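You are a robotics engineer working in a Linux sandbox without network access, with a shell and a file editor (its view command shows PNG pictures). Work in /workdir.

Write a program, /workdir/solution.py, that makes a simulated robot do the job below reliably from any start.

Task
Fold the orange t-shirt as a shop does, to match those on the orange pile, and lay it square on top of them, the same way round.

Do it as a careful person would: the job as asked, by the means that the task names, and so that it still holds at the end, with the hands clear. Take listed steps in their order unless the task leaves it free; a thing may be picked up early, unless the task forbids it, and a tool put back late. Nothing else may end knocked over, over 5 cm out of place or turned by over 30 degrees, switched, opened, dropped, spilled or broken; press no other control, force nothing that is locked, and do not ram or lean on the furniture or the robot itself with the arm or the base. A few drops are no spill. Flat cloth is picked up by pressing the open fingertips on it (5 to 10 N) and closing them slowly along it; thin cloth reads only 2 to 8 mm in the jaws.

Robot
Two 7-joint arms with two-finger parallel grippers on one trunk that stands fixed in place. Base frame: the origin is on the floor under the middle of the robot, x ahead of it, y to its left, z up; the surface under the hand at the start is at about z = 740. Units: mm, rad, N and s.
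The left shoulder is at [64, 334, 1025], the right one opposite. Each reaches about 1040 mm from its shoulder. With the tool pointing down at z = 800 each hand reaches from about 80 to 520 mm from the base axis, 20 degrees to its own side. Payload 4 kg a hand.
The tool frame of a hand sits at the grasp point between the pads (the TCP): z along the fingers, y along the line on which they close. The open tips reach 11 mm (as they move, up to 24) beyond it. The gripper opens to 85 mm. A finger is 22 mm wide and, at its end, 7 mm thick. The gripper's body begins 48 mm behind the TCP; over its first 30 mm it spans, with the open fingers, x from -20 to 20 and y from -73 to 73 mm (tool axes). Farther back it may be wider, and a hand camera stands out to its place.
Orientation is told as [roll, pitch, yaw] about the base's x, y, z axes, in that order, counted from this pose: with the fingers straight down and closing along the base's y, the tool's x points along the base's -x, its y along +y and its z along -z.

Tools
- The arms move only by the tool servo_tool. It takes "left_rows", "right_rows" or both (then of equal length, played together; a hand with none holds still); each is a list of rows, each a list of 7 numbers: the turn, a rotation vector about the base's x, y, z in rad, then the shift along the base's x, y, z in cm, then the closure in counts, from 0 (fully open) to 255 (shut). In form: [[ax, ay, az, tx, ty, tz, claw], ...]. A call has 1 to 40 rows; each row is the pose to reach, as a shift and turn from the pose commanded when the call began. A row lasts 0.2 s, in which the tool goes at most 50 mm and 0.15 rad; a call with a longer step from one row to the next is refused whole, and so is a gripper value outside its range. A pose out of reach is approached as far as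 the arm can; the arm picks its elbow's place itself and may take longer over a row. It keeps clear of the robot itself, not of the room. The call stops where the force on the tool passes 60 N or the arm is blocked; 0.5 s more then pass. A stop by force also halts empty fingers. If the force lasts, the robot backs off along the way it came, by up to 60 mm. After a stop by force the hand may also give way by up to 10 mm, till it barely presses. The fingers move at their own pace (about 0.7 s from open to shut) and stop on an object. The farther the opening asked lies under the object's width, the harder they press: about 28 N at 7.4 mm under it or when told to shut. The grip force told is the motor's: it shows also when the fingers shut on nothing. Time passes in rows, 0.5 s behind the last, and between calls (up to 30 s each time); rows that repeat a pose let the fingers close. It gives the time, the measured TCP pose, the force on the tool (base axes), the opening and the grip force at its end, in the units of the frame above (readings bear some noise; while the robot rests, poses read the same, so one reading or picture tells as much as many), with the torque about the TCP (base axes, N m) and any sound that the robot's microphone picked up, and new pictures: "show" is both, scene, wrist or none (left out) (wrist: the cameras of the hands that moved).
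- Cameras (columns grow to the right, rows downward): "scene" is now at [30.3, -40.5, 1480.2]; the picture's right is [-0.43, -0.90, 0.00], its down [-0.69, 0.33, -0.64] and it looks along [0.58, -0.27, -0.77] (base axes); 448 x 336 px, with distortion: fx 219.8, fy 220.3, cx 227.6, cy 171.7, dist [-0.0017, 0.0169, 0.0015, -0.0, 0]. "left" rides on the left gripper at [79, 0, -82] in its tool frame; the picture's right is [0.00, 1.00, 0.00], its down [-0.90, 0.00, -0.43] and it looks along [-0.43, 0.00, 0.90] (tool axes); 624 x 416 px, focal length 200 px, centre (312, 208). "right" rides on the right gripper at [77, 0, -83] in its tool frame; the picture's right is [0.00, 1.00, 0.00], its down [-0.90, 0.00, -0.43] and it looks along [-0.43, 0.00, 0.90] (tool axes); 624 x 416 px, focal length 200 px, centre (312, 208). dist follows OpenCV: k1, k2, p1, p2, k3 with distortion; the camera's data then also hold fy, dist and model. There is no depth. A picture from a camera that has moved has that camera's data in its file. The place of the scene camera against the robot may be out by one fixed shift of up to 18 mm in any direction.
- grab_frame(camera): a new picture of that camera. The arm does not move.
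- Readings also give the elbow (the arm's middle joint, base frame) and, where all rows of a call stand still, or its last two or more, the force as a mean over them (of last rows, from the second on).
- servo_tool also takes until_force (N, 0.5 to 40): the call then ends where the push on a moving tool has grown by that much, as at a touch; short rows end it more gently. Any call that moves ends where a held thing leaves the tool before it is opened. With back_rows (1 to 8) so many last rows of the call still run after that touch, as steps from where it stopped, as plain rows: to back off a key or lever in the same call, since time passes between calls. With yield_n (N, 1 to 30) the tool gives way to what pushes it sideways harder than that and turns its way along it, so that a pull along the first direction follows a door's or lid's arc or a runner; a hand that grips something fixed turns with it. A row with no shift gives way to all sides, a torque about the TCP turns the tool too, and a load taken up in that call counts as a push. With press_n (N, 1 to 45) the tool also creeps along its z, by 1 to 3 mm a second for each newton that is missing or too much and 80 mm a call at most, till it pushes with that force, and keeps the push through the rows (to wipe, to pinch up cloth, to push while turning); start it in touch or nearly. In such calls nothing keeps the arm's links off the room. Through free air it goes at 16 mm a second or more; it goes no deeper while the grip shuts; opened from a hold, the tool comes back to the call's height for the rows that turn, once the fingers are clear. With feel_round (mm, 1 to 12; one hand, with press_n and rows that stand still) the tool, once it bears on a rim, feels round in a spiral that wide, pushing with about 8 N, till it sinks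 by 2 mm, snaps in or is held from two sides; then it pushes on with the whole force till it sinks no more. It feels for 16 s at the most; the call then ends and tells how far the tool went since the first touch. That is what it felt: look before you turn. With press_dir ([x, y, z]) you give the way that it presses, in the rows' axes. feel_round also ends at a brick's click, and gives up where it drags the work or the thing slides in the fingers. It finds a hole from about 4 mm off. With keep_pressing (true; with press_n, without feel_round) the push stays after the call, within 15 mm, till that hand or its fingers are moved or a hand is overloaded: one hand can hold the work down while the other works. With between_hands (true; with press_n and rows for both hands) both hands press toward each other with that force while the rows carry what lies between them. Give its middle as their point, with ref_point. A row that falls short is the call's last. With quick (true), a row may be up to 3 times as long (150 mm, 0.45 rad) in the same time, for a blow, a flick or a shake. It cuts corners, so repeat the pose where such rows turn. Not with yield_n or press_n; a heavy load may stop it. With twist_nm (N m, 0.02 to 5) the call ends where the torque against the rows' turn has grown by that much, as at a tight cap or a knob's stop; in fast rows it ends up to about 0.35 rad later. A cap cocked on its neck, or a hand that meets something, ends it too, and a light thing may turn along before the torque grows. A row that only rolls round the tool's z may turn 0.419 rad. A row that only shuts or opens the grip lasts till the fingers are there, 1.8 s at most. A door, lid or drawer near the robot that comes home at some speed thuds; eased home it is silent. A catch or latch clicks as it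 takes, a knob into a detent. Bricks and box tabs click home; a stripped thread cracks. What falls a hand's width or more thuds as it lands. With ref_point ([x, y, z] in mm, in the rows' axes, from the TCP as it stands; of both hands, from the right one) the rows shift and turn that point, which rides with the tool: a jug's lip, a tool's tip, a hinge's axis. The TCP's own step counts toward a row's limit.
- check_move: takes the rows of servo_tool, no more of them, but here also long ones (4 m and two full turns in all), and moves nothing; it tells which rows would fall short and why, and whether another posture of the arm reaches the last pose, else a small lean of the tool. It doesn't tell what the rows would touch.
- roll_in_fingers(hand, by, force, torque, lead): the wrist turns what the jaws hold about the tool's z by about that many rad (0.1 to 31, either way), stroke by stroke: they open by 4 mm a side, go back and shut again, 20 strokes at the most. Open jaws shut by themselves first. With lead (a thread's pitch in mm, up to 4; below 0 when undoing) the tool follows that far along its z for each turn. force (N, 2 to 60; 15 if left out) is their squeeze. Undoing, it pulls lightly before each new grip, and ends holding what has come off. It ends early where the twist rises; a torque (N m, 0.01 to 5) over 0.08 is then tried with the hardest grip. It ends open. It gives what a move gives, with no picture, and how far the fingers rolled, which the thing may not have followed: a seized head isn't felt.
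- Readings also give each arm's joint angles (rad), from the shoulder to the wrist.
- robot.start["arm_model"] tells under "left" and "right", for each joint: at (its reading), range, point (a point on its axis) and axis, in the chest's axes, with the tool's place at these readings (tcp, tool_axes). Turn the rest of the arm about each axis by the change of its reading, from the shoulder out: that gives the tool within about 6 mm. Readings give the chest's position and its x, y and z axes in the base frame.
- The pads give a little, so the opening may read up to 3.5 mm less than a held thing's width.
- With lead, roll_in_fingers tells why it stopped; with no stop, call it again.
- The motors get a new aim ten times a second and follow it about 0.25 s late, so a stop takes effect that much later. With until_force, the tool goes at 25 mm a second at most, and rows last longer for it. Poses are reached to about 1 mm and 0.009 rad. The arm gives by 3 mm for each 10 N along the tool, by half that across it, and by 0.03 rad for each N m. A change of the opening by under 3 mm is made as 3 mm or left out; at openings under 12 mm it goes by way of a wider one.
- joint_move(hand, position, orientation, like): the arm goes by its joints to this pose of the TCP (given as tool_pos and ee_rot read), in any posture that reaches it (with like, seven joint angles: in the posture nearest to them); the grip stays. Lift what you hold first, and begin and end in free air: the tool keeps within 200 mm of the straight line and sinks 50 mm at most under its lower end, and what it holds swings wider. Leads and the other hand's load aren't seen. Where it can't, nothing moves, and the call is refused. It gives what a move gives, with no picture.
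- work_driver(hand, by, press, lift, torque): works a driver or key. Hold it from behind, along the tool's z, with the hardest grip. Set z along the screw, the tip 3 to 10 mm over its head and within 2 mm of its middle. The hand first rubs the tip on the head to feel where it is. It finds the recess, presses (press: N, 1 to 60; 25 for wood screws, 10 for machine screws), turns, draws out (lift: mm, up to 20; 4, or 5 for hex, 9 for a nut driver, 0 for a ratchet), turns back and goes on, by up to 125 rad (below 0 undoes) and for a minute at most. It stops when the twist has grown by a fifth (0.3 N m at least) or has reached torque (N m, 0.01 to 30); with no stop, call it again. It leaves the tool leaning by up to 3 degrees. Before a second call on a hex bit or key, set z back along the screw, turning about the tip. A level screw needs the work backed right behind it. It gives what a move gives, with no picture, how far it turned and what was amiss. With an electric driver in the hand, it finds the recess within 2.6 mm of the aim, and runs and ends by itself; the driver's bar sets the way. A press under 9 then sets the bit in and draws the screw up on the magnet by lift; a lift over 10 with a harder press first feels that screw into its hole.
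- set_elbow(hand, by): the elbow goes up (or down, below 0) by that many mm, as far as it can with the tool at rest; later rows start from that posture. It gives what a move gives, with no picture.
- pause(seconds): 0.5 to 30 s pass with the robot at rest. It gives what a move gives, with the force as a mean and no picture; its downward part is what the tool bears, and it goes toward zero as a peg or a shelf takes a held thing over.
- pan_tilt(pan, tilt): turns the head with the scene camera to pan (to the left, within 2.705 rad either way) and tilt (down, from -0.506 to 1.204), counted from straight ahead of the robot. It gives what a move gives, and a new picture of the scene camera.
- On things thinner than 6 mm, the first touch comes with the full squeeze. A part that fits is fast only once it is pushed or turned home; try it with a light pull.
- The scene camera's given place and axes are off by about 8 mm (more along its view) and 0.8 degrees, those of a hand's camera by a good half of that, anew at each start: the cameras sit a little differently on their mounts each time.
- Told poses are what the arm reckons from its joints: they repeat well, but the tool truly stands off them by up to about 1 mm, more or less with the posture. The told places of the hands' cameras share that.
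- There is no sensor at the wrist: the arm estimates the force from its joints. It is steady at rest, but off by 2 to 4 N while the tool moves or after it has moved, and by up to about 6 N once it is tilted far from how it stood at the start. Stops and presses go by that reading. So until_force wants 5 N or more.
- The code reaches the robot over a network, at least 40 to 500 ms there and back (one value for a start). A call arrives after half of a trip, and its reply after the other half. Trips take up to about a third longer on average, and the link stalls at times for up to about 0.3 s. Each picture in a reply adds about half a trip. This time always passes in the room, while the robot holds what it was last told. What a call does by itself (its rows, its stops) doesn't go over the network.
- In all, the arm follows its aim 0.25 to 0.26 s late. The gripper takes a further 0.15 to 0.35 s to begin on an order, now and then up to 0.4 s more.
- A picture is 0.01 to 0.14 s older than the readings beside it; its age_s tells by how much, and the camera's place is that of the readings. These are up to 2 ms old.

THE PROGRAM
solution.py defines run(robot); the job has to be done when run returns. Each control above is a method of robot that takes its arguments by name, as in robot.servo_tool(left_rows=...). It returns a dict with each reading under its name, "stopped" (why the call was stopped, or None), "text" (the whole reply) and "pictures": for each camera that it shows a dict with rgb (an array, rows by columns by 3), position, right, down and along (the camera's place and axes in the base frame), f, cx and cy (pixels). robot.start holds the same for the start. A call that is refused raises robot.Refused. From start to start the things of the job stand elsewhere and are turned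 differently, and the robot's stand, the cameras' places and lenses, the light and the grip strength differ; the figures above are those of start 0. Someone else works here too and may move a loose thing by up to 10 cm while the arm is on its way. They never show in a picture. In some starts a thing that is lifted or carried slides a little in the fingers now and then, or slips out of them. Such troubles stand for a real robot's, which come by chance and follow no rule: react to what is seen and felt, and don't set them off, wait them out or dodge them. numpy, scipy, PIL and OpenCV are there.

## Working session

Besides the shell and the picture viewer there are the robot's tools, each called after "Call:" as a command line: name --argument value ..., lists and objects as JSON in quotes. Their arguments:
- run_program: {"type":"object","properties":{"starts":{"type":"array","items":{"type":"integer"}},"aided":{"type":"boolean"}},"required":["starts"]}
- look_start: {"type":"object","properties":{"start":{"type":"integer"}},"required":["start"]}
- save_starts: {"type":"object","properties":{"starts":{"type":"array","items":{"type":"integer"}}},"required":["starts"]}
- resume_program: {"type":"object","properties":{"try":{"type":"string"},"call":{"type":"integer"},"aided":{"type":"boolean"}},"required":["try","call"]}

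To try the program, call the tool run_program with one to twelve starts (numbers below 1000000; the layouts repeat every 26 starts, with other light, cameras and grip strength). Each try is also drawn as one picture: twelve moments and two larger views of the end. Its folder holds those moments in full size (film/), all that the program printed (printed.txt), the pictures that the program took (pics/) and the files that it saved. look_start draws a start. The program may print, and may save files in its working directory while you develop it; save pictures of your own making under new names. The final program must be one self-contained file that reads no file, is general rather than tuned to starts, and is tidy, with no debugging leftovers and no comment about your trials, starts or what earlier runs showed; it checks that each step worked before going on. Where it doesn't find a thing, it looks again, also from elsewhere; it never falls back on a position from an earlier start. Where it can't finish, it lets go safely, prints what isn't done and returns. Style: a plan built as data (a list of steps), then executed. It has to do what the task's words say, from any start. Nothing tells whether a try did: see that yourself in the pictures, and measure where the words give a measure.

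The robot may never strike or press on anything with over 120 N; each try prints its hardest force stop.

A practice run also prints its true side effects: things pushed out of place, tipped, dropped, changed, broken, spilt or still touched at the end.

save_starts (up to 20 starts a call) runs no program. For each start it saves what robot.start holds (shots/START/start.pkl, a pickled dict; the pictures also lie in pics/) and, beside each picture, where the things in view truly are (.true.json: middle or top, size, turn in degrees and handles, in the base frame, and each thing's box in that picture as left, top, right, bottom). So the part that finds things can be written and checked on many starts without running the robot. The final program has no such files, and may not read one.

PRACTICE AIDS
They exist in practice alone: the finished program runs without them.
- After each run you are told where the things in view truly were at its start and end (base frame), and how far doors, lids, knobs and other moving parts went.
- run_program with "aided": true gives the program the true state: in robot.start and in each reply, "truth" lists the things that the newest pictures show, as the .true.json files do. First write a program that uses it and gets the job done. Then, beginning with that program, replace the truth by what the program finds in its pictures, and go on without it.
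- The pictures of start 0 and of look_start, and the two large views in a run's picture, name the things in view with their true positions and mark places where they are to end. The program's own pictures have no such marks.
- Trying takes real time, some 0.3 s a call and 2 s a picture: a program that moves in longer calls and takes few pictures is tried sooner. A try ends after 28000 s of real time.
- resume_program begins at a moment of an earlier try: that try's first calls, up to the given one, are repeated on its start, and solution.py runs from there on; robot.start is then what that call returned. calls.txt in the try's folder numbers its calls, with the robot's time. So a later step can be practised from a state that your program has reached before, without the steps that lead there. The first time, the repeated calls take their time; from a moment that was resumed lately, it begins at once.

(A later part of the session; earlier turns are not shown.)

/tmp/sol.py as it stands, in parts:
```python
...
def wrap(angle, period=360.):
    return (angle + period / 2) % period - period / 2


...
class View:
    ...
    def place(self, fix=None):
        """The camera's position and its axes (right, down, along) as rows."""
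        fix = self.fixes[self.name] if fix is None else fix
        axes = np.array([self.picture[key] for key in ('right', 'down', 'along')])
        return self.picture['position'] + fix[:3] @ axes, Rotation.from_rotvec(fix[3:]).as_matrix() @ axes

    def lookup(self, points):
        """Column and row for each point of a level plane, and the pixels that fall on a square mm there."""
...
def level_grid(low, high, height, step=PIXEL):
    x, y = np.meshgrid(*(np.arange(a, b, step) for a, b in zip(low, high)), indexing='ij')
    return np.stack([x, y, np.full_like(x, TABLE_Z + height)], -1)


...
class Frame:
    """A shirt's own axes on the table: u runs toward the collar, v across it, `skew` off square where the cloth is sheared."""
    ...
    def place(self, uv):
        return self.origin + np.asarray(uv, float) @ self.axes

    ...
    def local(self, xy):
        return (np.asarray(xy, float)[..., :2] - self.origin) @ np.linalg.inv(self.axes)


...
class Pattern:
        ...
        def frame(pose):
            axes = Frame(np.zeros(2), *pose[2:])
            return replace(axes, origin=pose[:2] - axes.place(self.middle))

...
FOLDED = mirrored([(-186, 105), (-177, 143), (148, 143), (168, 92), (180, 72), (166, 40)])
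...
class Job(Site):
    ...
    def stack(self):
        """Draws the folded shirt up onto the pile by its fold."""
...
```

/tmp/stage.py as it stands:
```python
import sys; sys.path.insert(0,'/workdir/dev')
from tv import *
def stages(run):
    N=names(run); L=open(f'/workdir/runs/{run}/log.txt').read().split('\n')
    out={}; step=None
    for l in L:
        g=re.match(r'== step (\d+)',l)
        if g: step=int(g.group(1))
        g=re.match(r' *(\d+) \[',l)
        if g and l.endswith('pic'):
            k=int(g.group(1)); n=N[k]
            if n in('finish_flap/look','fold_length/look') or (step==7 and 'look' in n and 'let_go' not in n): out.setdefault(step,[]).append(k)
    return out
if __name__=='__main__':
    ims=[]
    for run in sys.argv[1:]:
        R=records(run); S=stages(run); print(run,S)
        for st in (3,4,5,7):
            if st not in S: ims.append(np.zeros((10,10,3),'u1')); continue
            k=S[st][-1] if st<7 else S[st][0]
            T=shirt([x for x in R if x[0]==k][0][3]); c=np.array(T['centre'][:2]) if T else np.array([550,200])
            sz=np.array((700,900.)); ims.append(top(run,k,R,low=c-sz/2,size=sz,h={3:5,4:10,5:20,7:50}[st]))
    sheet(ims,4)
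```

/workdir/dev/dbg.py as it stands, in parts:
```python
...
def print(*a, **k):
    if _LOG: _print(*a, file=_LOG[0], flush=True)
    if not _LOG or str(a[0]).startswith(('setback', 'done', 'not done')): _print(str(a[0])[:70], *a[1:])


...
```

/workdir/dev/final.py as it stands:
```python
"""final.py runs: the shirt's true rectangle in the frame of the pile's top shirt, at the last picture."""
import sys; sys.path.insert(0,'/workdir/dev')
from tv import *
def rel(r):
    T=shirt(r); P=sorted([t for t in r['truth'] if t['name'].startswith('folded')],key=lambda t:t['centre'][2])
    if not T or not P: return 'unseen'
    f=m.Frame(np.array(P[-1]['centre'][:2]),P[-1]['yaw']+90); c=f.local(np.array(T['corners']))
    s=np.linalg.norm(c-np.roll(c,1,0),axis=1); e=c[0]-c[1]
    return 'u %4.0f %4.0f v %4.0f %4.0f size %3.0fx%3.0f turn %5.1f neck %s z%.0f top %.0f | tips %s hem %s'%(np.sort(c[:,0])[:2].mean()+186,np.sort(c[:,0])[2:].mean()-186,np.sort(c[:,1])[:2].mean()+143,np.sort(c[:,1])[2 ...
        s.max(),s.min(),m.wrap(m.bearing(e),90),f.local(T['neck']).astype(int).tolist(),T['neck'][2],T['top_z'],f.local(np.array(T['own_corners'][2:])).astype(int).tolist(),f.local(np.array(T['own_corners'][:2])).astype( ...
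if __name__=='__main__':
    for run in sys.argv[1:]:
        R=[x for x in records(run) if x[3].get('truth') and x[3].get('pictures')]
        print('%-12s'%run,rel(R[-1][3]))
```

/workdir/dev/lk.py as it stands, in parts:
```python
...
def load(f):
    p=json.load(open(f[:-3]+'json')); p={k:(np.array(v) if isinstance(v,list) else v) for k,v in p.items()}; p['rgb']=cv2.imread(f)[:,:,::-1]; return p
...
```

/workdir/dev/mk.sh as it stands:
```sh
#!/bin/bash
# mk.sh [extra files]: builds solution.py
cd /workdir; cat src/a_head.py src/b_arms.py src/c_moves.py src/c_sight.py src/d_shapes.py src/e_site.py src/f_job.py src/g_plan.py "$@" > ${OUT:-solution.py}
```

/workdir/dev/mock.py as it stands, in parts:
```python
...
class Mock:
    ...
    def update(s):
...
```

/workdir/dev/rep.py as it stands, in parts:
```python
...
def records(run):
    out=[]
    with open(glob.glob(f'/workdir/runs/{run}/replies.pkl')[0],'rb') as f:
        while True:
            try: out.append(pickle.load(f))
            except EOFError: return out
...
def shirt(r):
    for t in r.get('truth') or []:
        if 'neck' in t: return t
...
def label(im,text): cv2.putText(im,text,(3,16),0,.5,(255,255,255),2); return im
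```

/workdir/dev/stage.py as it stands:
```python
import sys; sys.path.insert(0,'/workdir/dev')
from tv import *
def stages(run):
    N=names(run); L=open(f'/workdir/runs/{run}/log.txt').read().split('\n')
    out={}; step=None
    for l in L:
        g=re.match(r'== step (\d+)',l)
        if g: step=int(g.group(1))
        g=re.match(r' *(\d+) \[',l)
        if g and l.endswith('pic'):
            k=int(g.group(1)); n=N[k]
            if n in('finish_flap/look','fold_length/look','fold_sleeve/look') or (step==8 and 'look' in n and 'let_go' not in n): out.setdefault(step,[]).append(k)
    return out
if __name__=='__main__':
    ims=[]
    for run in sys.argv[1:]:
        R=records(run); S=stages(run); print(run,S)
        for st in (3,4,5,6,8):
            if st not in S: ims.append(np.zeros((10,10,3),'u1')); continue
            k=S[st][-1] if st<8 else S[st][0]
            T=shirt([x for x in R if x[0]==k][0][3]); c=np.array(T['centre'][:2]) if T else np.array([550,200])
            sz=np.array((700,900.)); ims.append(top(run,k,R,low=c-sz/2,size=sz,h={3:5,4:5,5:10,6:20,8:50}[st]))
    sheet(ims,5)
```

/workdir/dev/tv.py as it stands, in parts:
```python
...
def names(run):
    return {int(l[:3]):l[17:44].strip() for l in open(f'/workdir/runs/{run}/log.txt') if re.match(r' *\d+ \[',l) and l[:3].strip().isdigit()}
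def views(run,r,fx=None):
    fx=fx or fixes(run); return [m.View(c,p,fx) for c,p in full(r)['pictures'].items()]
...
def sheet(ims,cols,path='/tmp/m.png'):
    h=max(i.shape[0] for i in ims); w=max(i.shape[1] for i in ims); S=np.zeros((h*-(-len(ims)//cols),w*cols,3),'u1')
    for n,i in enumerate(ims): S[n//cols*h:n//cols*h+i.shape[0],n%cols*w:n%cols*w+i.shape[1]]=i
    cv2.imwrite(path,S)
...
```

View /tmp/m.png

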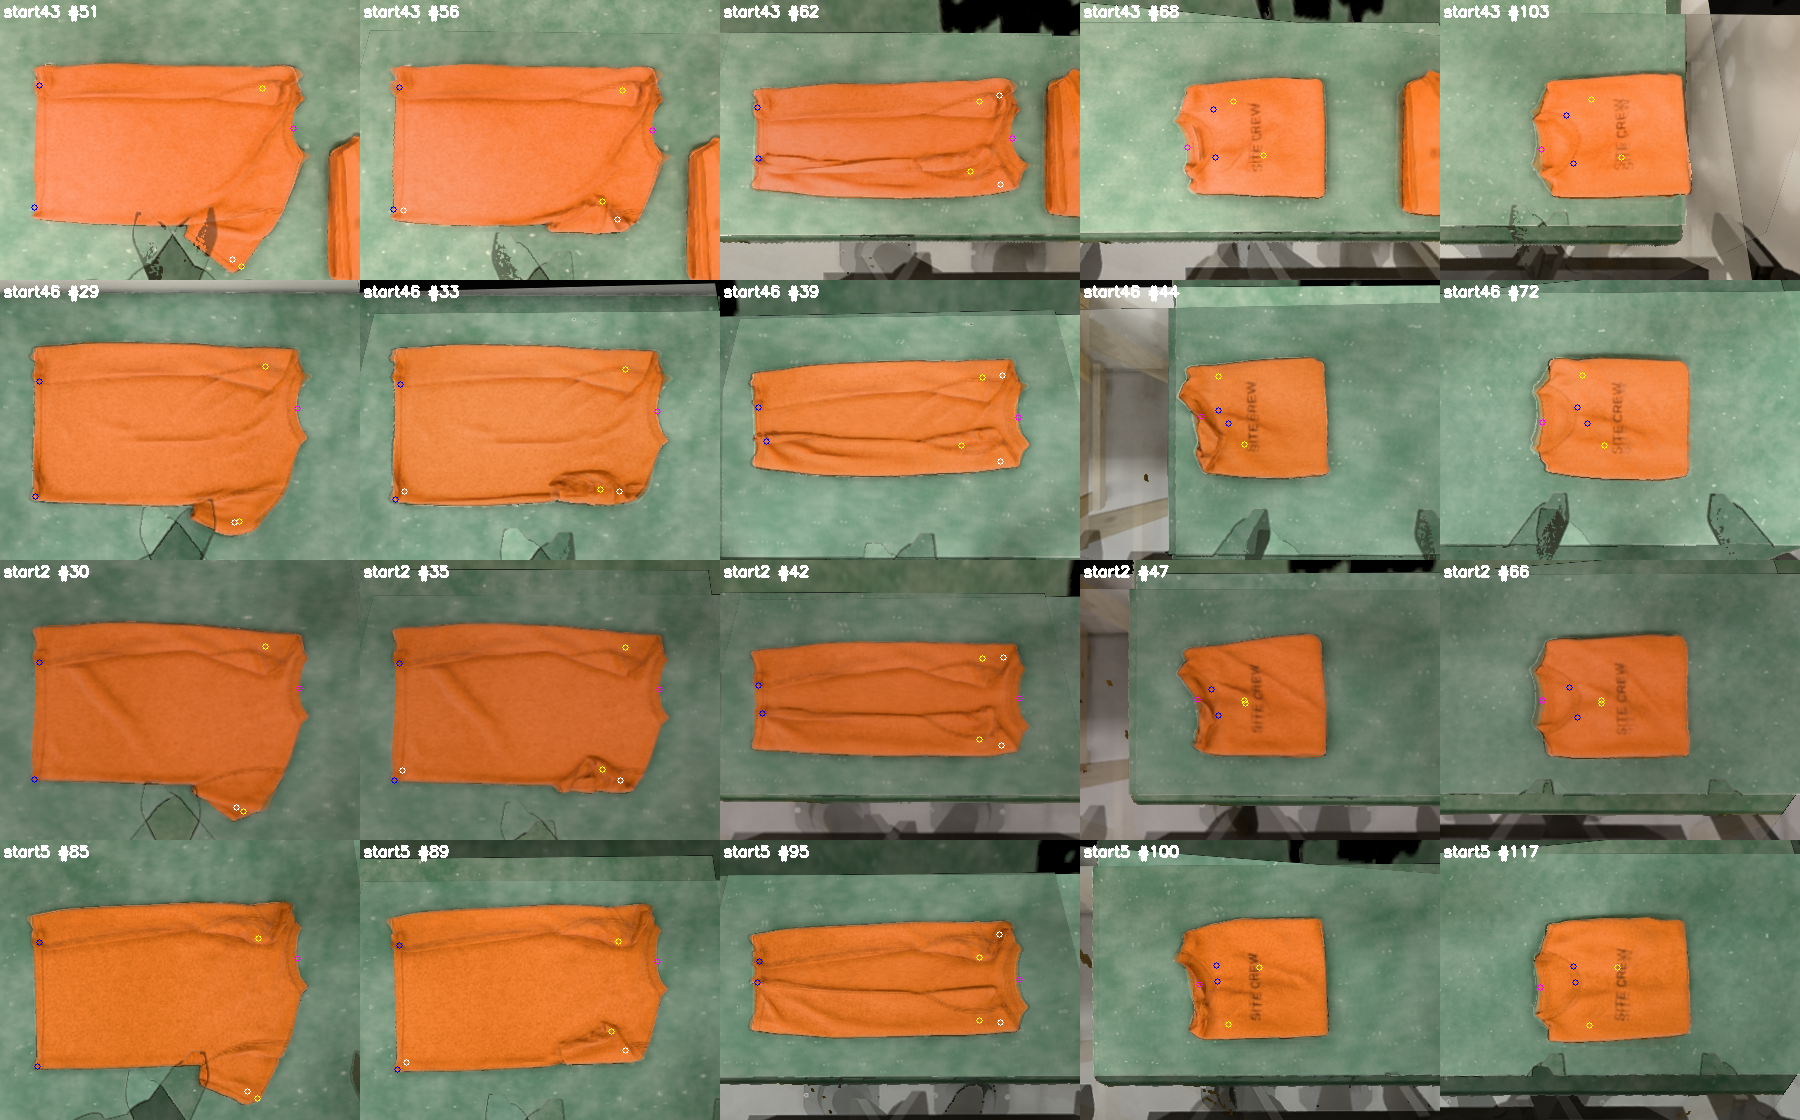

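```bash
cd /workdir; python dev/stage.py 028_start1 028_start9 028_start14 028_start30 028_start29; cat > dev/stk.py <<'E'
"""stk.py runs: truth at the look after each stack."""
import sys; sys.path.insert(0,'/workdir/dev')
from final import *
from stage import stages
for run in sys.argv[1:]:
    R=records(run); N=names(run); L=open(f'/workdir/runs/{run}/log.txt').read().split('\n'); on=False
    for l in L:
        if l.startswith('== step'): on=l.startswith('== step 8')
        g=re.match(r' *(\d+) \[',l)
        if on and g and l.endswith('pic'):
            k=int(g.group(1)); print('%-12s'%run,k,rel([x for x in R if x[0]==k][0][3])); on=False
E
python dev/stk.py $(ls runs | grep ^028)
```

```text
028_start1 {3: [30], 4: [34], 5: [40], 6: [45], 8: [64]}
028_start9 {3: [30, 49, 141], 4: [53, 145], 5: [59, 152], 6: [65], 8: [83]}
028_start14 {3: [30], 4: [34], 5: [40], 6: [45], 8: [63]}
028_start30 {3: [60], 4: [66], 5: [72, 73]}
028_start29 {3: [30, 46, 62]}
028_start1   64 u  -10  -74 v  -12  -16 size 310x282 turn  -5.9 neck [148, -22] z781 top 818 | tips [[-28, -113], [49, 77]] hem [[84, 10], [84, -68]]
028_start11  94 u    9  -41 v   13    6 size 325x277 turn   2.2 neck [170, 45] z781 top 822 | tips [[30, -12], [-2, 3]] hem [[79, 10], [110, -69]]
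028_start14  63 u    4  -23 v    3   -6 size 369x261 turn   7.4 neck [165, 56] z781 top 821 | tips [[16, -63], [12, 90]] hem [[78, 5], [57, -37]]
028_start15  64 u    0  -50 v   -3  -13 size 336x269 turn  -6.0 neck [154, -19] z781 top 815 | tips [[51, -117], [17, 31]] hem [[90, 15], [100, -36]]
028_start2   66 u    6  -32 v    8    7 size 342x282 turn   1.4 neck [169, 9] z781 top 814 | tips [[20, 22], [20, 15]] hem [[83, 56], [99, -21]]
028_start25  67 u    5  -32 v   25    5 size 338x263 turn   0.1 neck [167, 38] z781 top 814 | tips [[54, -38], [-28, 70]] hem [[92, 68], [96, -32]]
028_start43  103 u    3  -34 v    2   -4 size 339x277 turn   3.1 neck [171, 27] z781 top 819 | tips [[45, -93], [-27, 50]] hem [[93, 64], [108, -56]]
028_start46  72 u    7  -28 v    7   -0 size 344x275 turn   0.6 neck [175, 19] z781 top 821 | tips [[76, -99], [18, 73]] hem [[62, 19], [88, -19]]
028_start5   117 u   13  -25 v   -8   -7 size 343x284 turn   3.6 neck [183, 11] z781 top 813 | tips [[-7, -39], [60, 107]] hem [[95, -1], [100, -40]]
028_start9   83 u   -3  -44 v   11    3 size 336x275 turn   6.3 neck [158, 39] z781 top 820 | tips [[73, -95], [-59, 99]] hem [[84, 56], [101, -31]]
```

View /tmp/m.png

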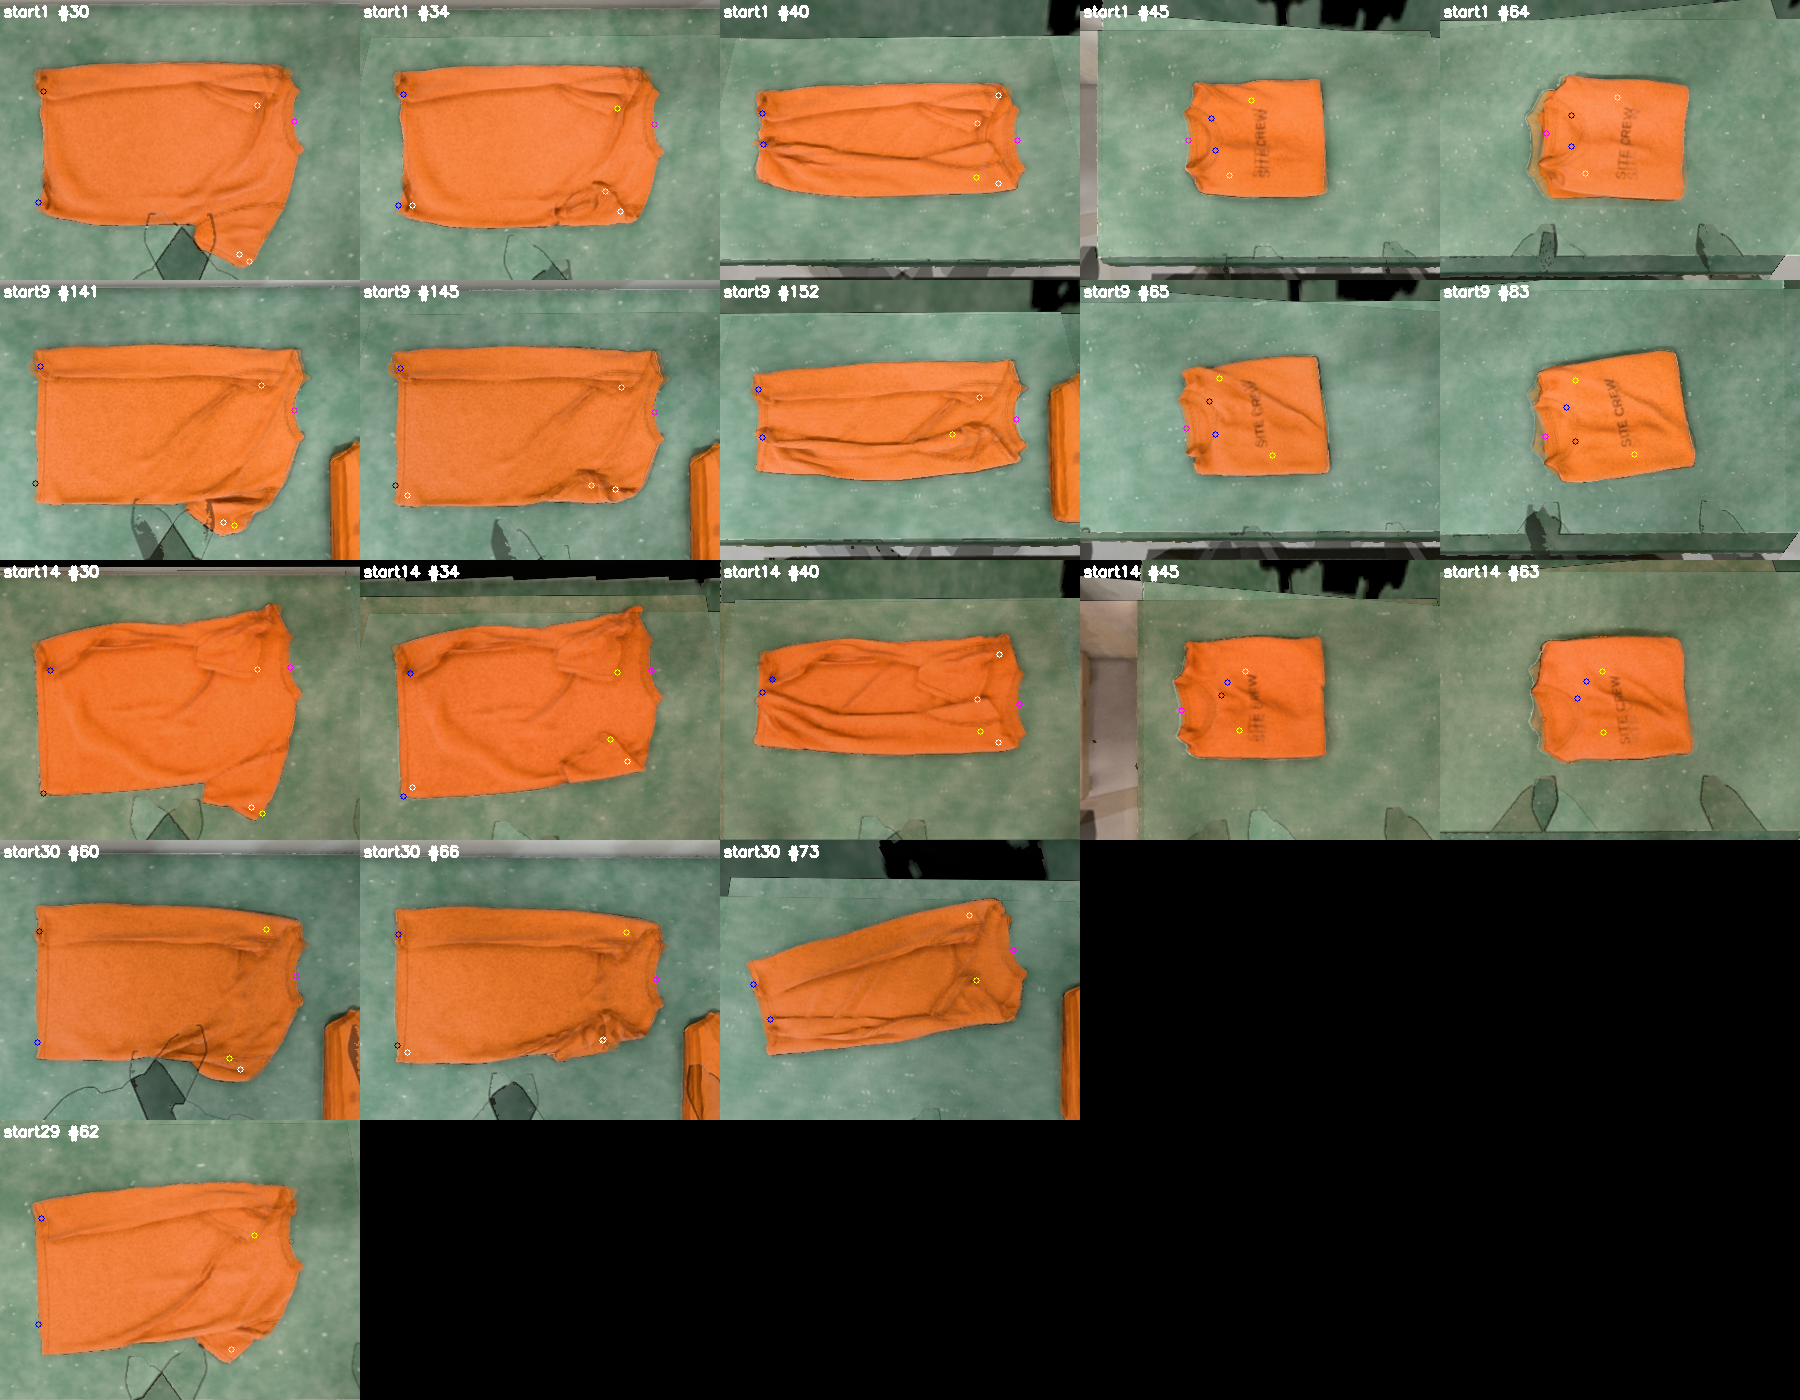

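```bash
cd /workdir; ls runs/028_start11 runs/028_start11/film; python - <<'E'
import cv2,glob
for f in sorted(glob.glob('/workdir/runs/028_start11/film/*'))[-3:]: print(f,cv2.imread(f).shape if f.endswith(('png','jpg')) else '')
print(cv2.imread('/workdir/runs/028_start11/film.png').shape)
E
```

```text
runs/028_start11:
calls.txt
film
film.png
log.txt
pics
printed.txt
replies.pkl
solution.py
state_0.pkl
state_14.pkl
state_4.pkl
state_44.pkl
state_47.pkl
state_51.pkl
state_57.pkl
state_64.pkl
state_87.pkl
state_94.pkl

runs/028_start11/film:
00_0s.png
01_23s.png
02_45s.png
03_71s.png
04_96s.png
05_123s.png
06_147s.png
07_175s.png
08_199s.png
09_246s.png
10_278s.png
11_313s.png
/workdir/runs/028_start11/film/09_246s.png (400, 640, 3)
/workdir/runs/028_start11/film/10_278s.png (400, 640, 3)
/workdir/runs/028_start11/film/11_313s.png (400, 640, 3)
(1000, 1280, 3)
```

View /workdir/runs/028_start11/film.png

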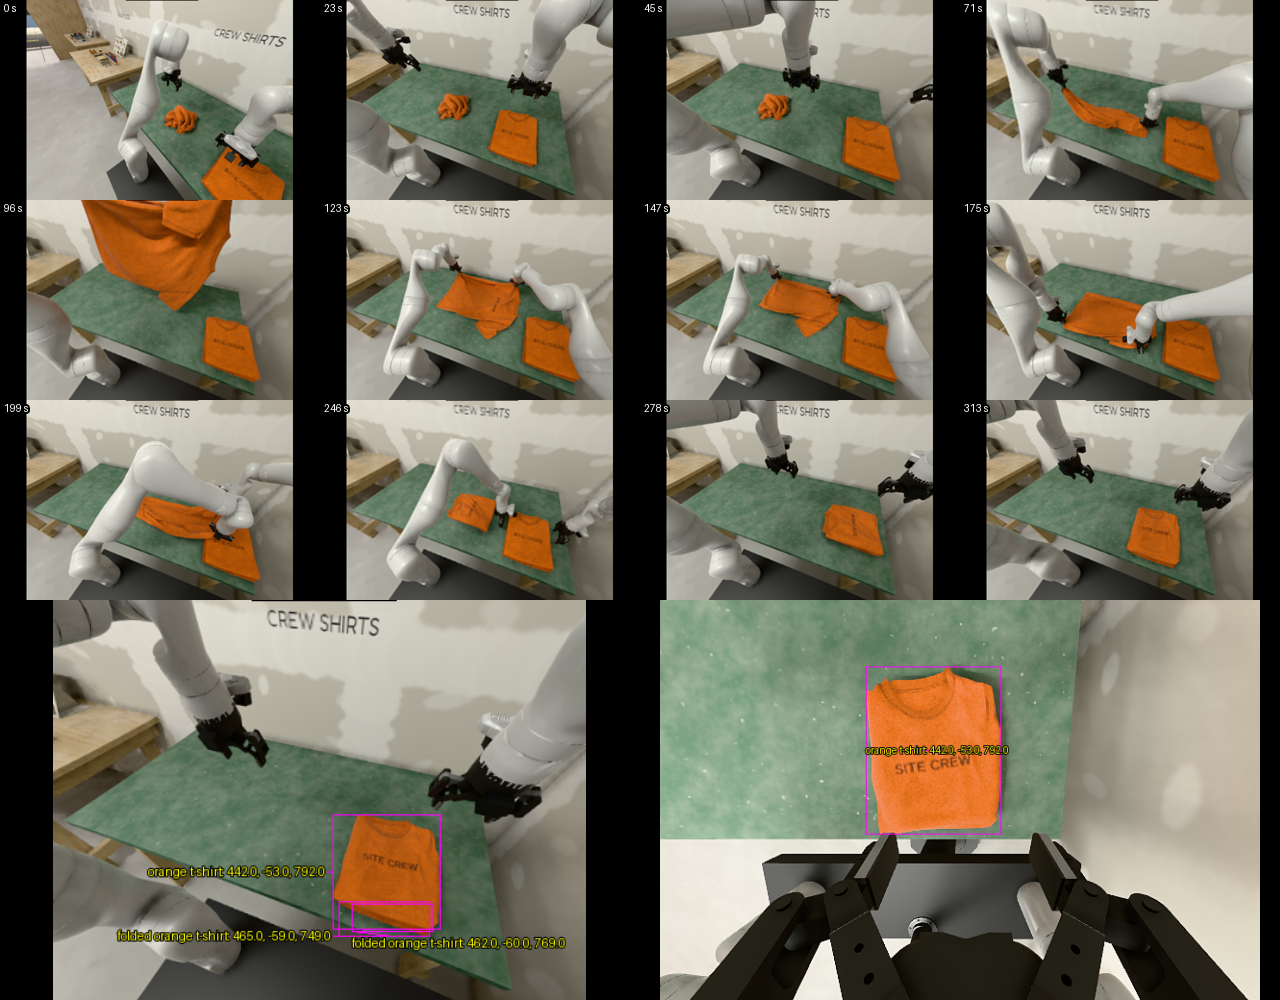

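```bash
cd /workdir; cat > dev/drift.py <<'E'
"""drift.py runs: neck's lateral place through the stages (truth in the program's frames)."""
import sys; sys.path.insert(0,'/workdir/dev')
from tv import *
def state(run,k):
    st=pickle.load(open(f'/workdir/runs/{run}/state_{k}.pkl','rb'))
    def rich(v):
        if isinstance(v,tuple) and len(v)==3 and isinstance(v[0],str) and v[0]=='@':
            o=object.__new__(getattr(m,v[1])); o.__dict__.update(rich(v[2])); return o
        return {a:rich(b) for a,b in v.items()} if isinstance(v,dict) else v
    return st[0],rich(st[1])['job']
def ii(x): return np.round(x).astype(int).tolist()
if __name__=='__main__':
  for run in sys.argv[1:]:
    R=records(run); D={x[0]:x[3] for x in R}; print(run)
    ks=sorted(int(re.findall(r'(\d+)\.pkl',p)[0]) for p in glob.glob(f'/workdir/runs/{run}/state_*.pkl'))
    for k in ks:
        i,j=state(run,k); kk=max([n for n in D if n<=k and D[n].get('pictures')]); T=shirt(D[kk])
        if not T or i<4: continue
        f=j['shirt'] if i<=6 else j['packet'] if i<=8 else j['pile']
        L=lambda p: ii(f.local(np.array(p)))
        print('  before step',i,'#%d'%k,'ang %.1f'%f.angle,'neck',L(T['neck']),'hem',L(T['own_corners'][:2]),'corners',L(T['corners']) if i>=6 else '', 'far',ii(j['far_edge']) if i==4 else '', 'pile %s %.1f'%(ii(f.local(j['pile'].origin)),m.wrap(j['pile'].angle-f.angle)) if i==8 else '')
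E
python dev/drift.py 028_start11 028_start25 028_start43 028_start14 028_start1 028_start9 028_start15 028_start2 028_start46
```

```text
028_start11
  before step 4 #47 ang -92.5 neck [649, -7] hem [[19, -201], [-1, 91]] corners  far [146, 150] 
  before step 5 #51 ang -92.5 neck [649, -8] hem [[19, -201], [-1, 91]] corners  far  
  before step 6 #57 ang -91.1 neck [656, -10] hem [[27, 7], [-1, 78]] corners [[660, -103], [623, 132], [-9, 113], [-6, -102]] far  
  before step 7 #64 ang 87.7 neck [165, 28] hem [[73, 5], [101, -73]] corners [[-162, -140], [153, -118], [148, 133], [-185, 152]] far  
  before step 8 #87 ang 87.5 neck [170, 29] hem [[78, 5], [107, -73]] corners [[-156, -140], [159, -117], [153, 134], [-180, 152]] far  pile [-442, -5] 1.4
  before step 9 #94 ang 88.9 neck [167, 48] hem [[75, 14], [105, -66]] corners [[-185, 155], [-178, -127], [140, -124], [141, 153]] far  
028_start25
  before step 4 #32 ang -92.2 neck [659, 0] hem [[1, -243], [8, 52]] corners  far [143, 157] 
  before step 5 #36 ang -92.2 neck [659, 0] hem [[1, -243], [8, 52]] corners  far  
  before step 6 #42 ang -86.6 neck [665, -15] hem [[16, -49], [15, 47]] corners [[660, -126], [644, 122], [3, 117], [-4, -114]] far  
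  before step 7 #47 ang 95.1 neck [167, 17] hem [[93, 52], [90, -46]] corners [[-171, 143], [-177, -129], [152, -121], [165, 114]] far  
  before step 8 #62 ang 94.9 neck [171, 17] hem [[97, 52], [94, -46]] corners [[-168, 142], [-173, -130], [156, -121], [168, 114]] far  pile [-439, 2] -1.7
  before step 9 #67 ang 93.3 neck [158, 39] hem [[83, 68], [89, -33]] corners [[-191, 148], [-187, -121], [144, -119], [147, 145]] far  
028_start43
  before step 4 #51 ang -92.2 neck [640, 2] hem [[1, -221], [4, 84]] corners  far [138, 153] 
  before step 5 #56 ang -92.2 neck [640, 2] hem [[1, -221], [4, 84]] corners  far  
  before step 6 #62 ang -89.3 neck [639, 1] hem [[3, -41], [3, 86]] corners [[651, -115], [629, 142], [-2, 132], [-12, -115]] far  
  before step 7 #68 ang 90.1 neck [162, 24] hem [[90, 48], [95, -72]] corners [[-177, 141], [-173, -143], [165, -133], [150, 132]] far  
  before step 8 #93 ang 90.3 neck [167, 24] hem [[95, 47], [101, -73]] corners [[-171, 142], [-167, -142], [171, -133], [156, 132]] far  pile [-444, -1] 1.8
  before step 9 #103 ang 92.1 neck [173, 27] hem [[96, 65], [108, -56]] corners [[-187, 144], [-177, -139], [154, -137], [153, 140]] far  
028_start14
  before step 4 #30 ang -82.9 neck [652, -3] hem [[-1, -240], [55, 63]] corners  far [150, 140] 
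  before step 5 #34 ang -82.9 neck [652, -3] hem [[-1, -240], [55, 63]] corners  far  
  before step 6 #40 ang -89.6 neck [651, -19] hem [[9, 14], [34, 46]] corners [[646, -129], [619, 149], [6, 104], [-7, -114]] far  
  before step 7 #45 ang 90.5 neck [171, 27] hem [[69, -8], [53, -42]] corners [[-185, 142], [-178, -155], [155, -142], [156, 127]] far  
  before step 8 #58 ang 90.4 neck [176, 27] hem [[74, -8], [59, -42]] corners [[-180, 142], [-172, -155], [160, -141], [161, 128]] far  pile [-445, -3] 0.8
028_start1
  before step 4 #30 ang -89.7 neck [651, -1] hem [[11, -200], [23, 77]] corners  far [141, 147] 
  before step 5 #34 ang -89.7 neck [651, -1] hem [[11, -200], [23, 77]] corners  far  
  before step 6 #40 ang -89.3 neck [645, -5] hem [[12, -6], [9, 71]] corners [[642, -126], [604, 138], [4, 125], [5, -98]] far  
  before step 7 #45 ang 91.5 neck [165, -3] hem [[99, 23], [107, -57]] corners [[-163, 137], [-166, -148], [151, -144], [140, 123]] far  
  before step 8 #58 ang 91.3 neck [166, -2] hem [[99, 24], [107, -56]] corners [[-163, 137], [-165, -148], [151, -143], [140, 124]] far  pile [-436, 4] -2.1
028_start9
  before step 4 #49 ang -92.6 neck [652, -5] hem [[-4, -228], [-1, 51]] corners  far [132, 149] 
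  before step 5 #53 ang -92.6 neck [652, -5] hem [[-4, -228], [-1, 51]] corners  far  
  before step 6 #59 ang -88.0 neck [658, -10] hem [[12, -20], [5, 60]] corners [[648, -120], [644, 129], [-3, 122], [-9, -109]] far  
  before step 7 #65 ang 93.9 neck [167, 15] hem [[95, 34], [104, -50]] corners [[-174, 147], [-165, -135], [165, -131], [152, 119]] far  
  before step 8 #78 ang 93.4 neck [173, 15] hem [[101, 34], [110, -51]] corners [[-169, 144], [-158, -138], [172, -130], [157, 119]] far  pile [-439, -9] 2.1
  before step 4 #141 ang -91.7 neck [642, -3] hem [[2, -206], [4, 87]] corners  far [139, 155] 
  before step 5 #145 ang -91.7 neck [642, -3] hem [[2, -206], [4, 87]] corners  far  
  before step 6 #152 ang -88.4 neck [647, -7] hem [[11, -34], [5, 85]] corners [[641, -115], [639, 132], [-3, 129], [-6, -115]] far  
028_start15
  before step 4 #30 ang -91.0 neck [653, -2] hem [[0, -234], [3, 49]] corners  far [143, 149] 
  before step 5 #34 ang -91.0 neck [654, -2] hem [[0, -234], [3, 49]] corners  far  
  before step 6 #40 ang -88.9 neck [659, -3] hem [[15, -12], [6, 42]] corners [[653, -117], [642, 136], [-1, 120], [-3, -116]] far  
  before step 7 #45 ang 92.2 neck [165, -1] hem [[87, 22], [98, -34]] corners [[-179, 141], [-162, -135], [161, -132], [150, 129]] far  
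  before step 8 #60 ang 92.0 neck [169, -1] hem [[91, 22], [102, -34]] corners [[-175, 141], [-158, -136], [166, -132], [154, 129]] far  pile [-429, 3] -2.1
  before step 9 #64 ang 90.0 neck [148, -19] hem [[83, 15], [94, -37]] corners [[-194, -135], [114, -162], [144, 121], [-192, 134]] far  
028_start2
  before step 4 #30 ang -92.1 neck [653, -2] hem [[-1, -252], [2, 39]] corners  far [145, 143] 
  before step 5 #35 ang -92.1 neck [653, -1] hem [[-1, -252], [2, 39]] corners  far  
  before step 6 #42 ang -90.5 neck [659, 4] hem [[16, -39], [5, 32]] corners [[657, -126], [643, 135], [-9, 111], [-3, -127]] far  
  before step 7 #47 ang 93.2 neck [138, -7] hem [[86, 37], [101, -30]] corners [[-167, 152], [-164, -138], [167, -130], [135, 122]] far  
  before step 8 #61 ang 93.6 neck [140, -7] hem [[88, 37], [102, -30]] corners [[-164, 153], [-163, -136], [168, -131], [138, 121]] far  pile [-438, 6] -2.2
  before step 9 #66 ang 91.4 neck [164, 11] hem [[78, 57], [95, -21]] corners [[-190, 154], [-180, -134], [147, -137], [152, 145]] far  
028_start46
  before step 4 #29 ang -92.0 neck [652, 0] hem [[6, -242], [7, 45]] corners  far [144, 153] 
  before step 5 #33 ang -92.0 neck [652, 0] hem [[5, -242], [7, 45]] corners  far  
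  before step 6 #39 ang -88.8 neck [657, -2] hem [[27, -49], [9, 36]] corners [[653, -125], [643, 136], [-1, 117], [-2, -112]] far  
  before step 7 #44 ang 91.7 neck [129, -11] hem [[62, 7], [87, -26]] corners [[-178, 138], [-175, -143], [165, -133], [121, 129]] far  
  before step 7 #52 ang 91.0 neck [128, -7] hem [[60, 10], [86, -23]] corners [[-181, 138], [-174, -143], [165, -129], [119, 133]] far  
  before step 8 #68 ang 91.4 neck [129, -9] hem [[61, 8], [86, -24]] corners [[-180, 138], [-175, -143], [165, -131], [120, 131]] far  pile [-446, 9] -3.9
  before step 9 #72 ang 87.5 neck [166, 21] hem [[53, 18], [79, -19]] corners [[-194, 140], [-184, -143], [146, -135], [150, 141]] far  
```

```bash
cd /workdir; for n in 11 25 43 14 1 9 15 2 46 5; do echo "-- $n"; awk '/== step 8/{f=1} /== step [0-79]/{f=0} f' runs/028_start$n/log.txt | grep -v '^      ' | grep -v settle | tail -n +3 | cut -c1-140 | head -4; grep 'straight (' runs/028_start$n/log.txt | head -2 | cut -c1-90; done
```

```text
-- 11
 89 [2288|260.8] stack/pinch                 l[663, 141, 786] F1 g2.0 r[431, 148, 788] F2 g6.4  
 90 [2377|264.8] _run_code/stack             l[652, -159, 886] F2 g2.0 r[429, -164, 888] F1 g6.4  
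 91 [2422|266.7] _run_code/stack             l[648, -310, 811] F1 g2.0 r[426, -320, 816] F6 g6.4  
 92 [2494|271.2] look_at_pile/look           l[645, -352, 905] F1 g30.0 r[425, -366, 914] F1 g30.4  
      . straight (Fr(545,595,-91.1) [252, 290]) 
      . straight (Fr(557,286,87.7) [304, 284]) 
-- 25
 65 [2144|231.3] stack/pinch                 l[426, 20, 789] F2 g6.1 r[659, 42, 789] F1 g4.8  
 66 [2314|236.4] _run_code/stack             l[466, -420, 813] F4 g3.6 r[698, -419, 816] F3 g4.8  
 67 [2405|241.6] look_at_pile/look           l[491, 167, 1151] F1 g85.1 r[490, -315, 1150] F1 g85.1  pic
      . straight (Fr(515,414,-86.6) [266, 278]) 
      . straight (Fr(539,176,95.1) [297, 275]) 
-- 43
 95 [2383|294.5] stack/pinch                 l[640, 147, 787] F4 g2.4 r[406, 145, 788] F2 g6.3  
 96 [2495|298.2] _run_code/stack             l[641, -99, 889] F2 g2.4 r[414, -111, 888] F2 g6.0  
 97 [2546|300.5] _run_code/stack             l[640, -259, 845] F5 g2.4 r[418, -280, 848] F1 g6.0  
 98 [2575|301.8] _run_code/stack             l[644, -304, 812] F5 g2.7 r[420, -328, 815] F2 g6.0  
      . straight (Fr(517,644,-89.3) [270, 294]) 
      . straight (Fr(525,288,90.1) [298, 276]) 
-- 14
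 61 [2011|217.6] stack/pinch                 l[431, 52, 790] F1 g3.6 r[667, 56, 789] F2 g2.7  
 62 [2122|221.9] _run_code/stack             l[446, -396, 814] F3 g3.6 r[678, -403, 815] F1 g2.7  
 63 [2245|227.6] look_at_pile/look           l[477, 188, 1151] F1 g85.2 r[477, -294, 1152] F2 g85.2  pic
setback: the shirt does not lie square on the pile
      . straight (Fr(543,417,-89.6) [259, 294]) 
      . straight (Fr(554,205,90.5) [298, 294]) 
-- 1
 60 [1992|222.4] stack/pinch                 l[653, 55, 787] F1 g0.0 r[418, 50, 789] F3 g4.0  
 61 [2021|223.8] stack/pinch                 l[654, 36, 834] F2 g64.0  
 62 [2114|227.4] stack/pinch                 l[654, 67, 787] F2 g7.5  
 63 [2281|232.0] _run_code/stack             l[651, -391, 816] F16 g7.2 r[424, -411, 816] F4 g4.0  
      . straight (Fr(531,456,-89.3) [267, 281]) 
      . straight (Fr(535,187,91.5) [291, 277]) 
-- 9
 81 [2660|275.0] stack/pinch                 l[411, 28, 789] F2 g6.8 r[647, 44, 789] F1 g4.4  
 82 [2787|279.4] _run_code/stack             l[461, -425, 815] F3 g6.4 r[693, -415, 817] F5 g4.4  
 83 [2883|285.6] look_at_pile/look           l[478, 166, 1150] F1 g85.2 r[478, -315, 1151] F1 g84.8  pic
setback: the shirt does not lie square on the pile
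      . straight (Fr(509,435,-88.0) [271, 286]) 
      . straight (Fr(528,178,93.9) [298, 272]) 
-- 15
 62 [2010|222.5] stack/pinch                 l[655, 42, 788] F1 g4.5 r[423, 34, 788] F2 g7.3  
 63 [2144|227.0] _run_code/stack             l[662, -398, 812] F14 g4.5 r[435, -424, 815] F5 g7.3  
 64 [2310|234.0] look_at_pile/look           l[466, 172, 1150] F1 g85.1 r[466, -309, 1150] F1 g85.1  pic
      . straight (Fr(525,346,-88.9) [268, 285]) 
      . straight (Fr(538,174,92.2) [287, 283]) 
-- 2
 64 [2061|220.8] stack/pinch                 l[420, 24, 788] F3 g4.8 r[653, 40, 789] F2 g4.0  
 65 [2186|225.2] _run_code/stack             l[444, -415, 814] F6 g4.0 r[675, -419, 816] F3 g4.0  
 66 [2305|230.8] look_at_pile/look           l[474, 170, 1150] F1 g85.2 r[472, -312, 1151] F3 g85.2  pic
      . straight (Fr(531,394,-90.5) [275, 285]) 
      . straight (Fr(535,169,93.2) [307, 274]) 
-- 46
 70 [2122|267.6] stack/pinch                 l[410, -18, 789] F1 g6.2 r[653, -12, 787] F2 g7.0  
 71 [2301|272.7] _run_code/stack             l[414, -460, 813] F6 g3.9 r[644, -485, 816] F3 g7.0  
 72 [2424|279.0] look_at_pile/look           l[452, 115, 1150] F2 g85.0 r[453, -368, 1151] F2 g84.6  pic
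      . straight (Fr(529,248,-88.8) [271, 287]) 
      . straight (Fr(533,120,91.7) [300, 277]) 
-- 5
115 [3945|441.2] stack/pinch                 l[647, 40, 787] F2 g2.0 r[416, 37, 789] F3 g6.8  
116 [4027|445.9] _run_code/stack             l[660, -399, 811] F8 g2.0 r[434, -427, 815] F3 g6.8  
117 [4156|453.2] look_at_pile/look           l[460, 169, 1150] F2 g85.2 r[460, -312, 1151] F2 g85.2  pic
      . straight (Fr(524,447,-89.3) [263, 287]) 
      . straight (Fr(540,166,92.6) [299, 277]) 
```

```bash
cd /workdir; cat > dev/onpile.py <<'E'
"""onpile.py runs: rectified right-wrist views of the stacked shirt in the pile's true frame."""
import sys; sys.path.insert(0,'/workdir/dev')
from final import *
from stage import stages
def after_stack(run):
    out=[]; on=False
    for l in open(f'/workdir/runs/{run}/log.txt').read().split('\n'):
        if l.startswith('== step'): on=l.startswith('== step 8')
        g=re.match(r' *(\d+) \[',l)
        if on and g and l.endswith('pic'): out.append(int(g.group(1))); on=False
    return out
def pic(run,k,R=None,cam='right',h=55.,step=1.):
    R=R or records(run); r=[x for x in R if x[0]==k][0][3]; T=shirt(r); P=sorted([t for t in r['truth'] if t['name'].startswith('folded')],key=lambda t:t['centre'][2])
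    f=m.Frame(np.array(P[-1]['centre'][:2]),P[-1]['yaw']+90); V=[v for v in views(run,r) if v.name==cam][0]
    uv=m.level_grid((-230,-190),(230,190),h,step); grid=np.dstack([f.place(uv[...,:2]),uv[...,2]])
    c,rr,_=V.lookup(grid); im=cv2.remap(V.rgb,c,rr,cv2.INTER_CUBIC)
    g=np.log(np.maximum(im[...,0],1)+5); hp=g-cv2.GaussianBlur(g,(0,0),25); im=np.clip(im*np.exp(1.5*hp)[...,None],0,255).astype('u1')[...,::-1].copy()
    px=lambda p:tuple(int(x) for x in ((np.array(p)+(230,190))/step)[::-1])
    cv2.polylines(im,[np.array([px(p) for p in m.FOLDED.polygon])],True,(255,255,255),1)
    if T:
        cv2.circle(im,px(f.local(T['neck'])),4,(255,0,255),1)
        for p in T['corners']: cv2.circle(im,px(f.local(p)),4,(255,255,0),1)
    return label(np.ascontiguousarray(im[::-1,::-1]),f'{run} #{k}')
if __name__=='__main__':
    ims=[]
    for a in sys.argv[1:]:
        run,_,ks=a.partition(':'); R=records(run)
        ims+=[pic(run,k,R) for k in ([int(x) for x in ks.split(',')] if ks else after_stack(run))]
    sheet(ims,5)
E
python dev/onpile.py $(ls runs | grep ^028)
```

```text
(no output)
```

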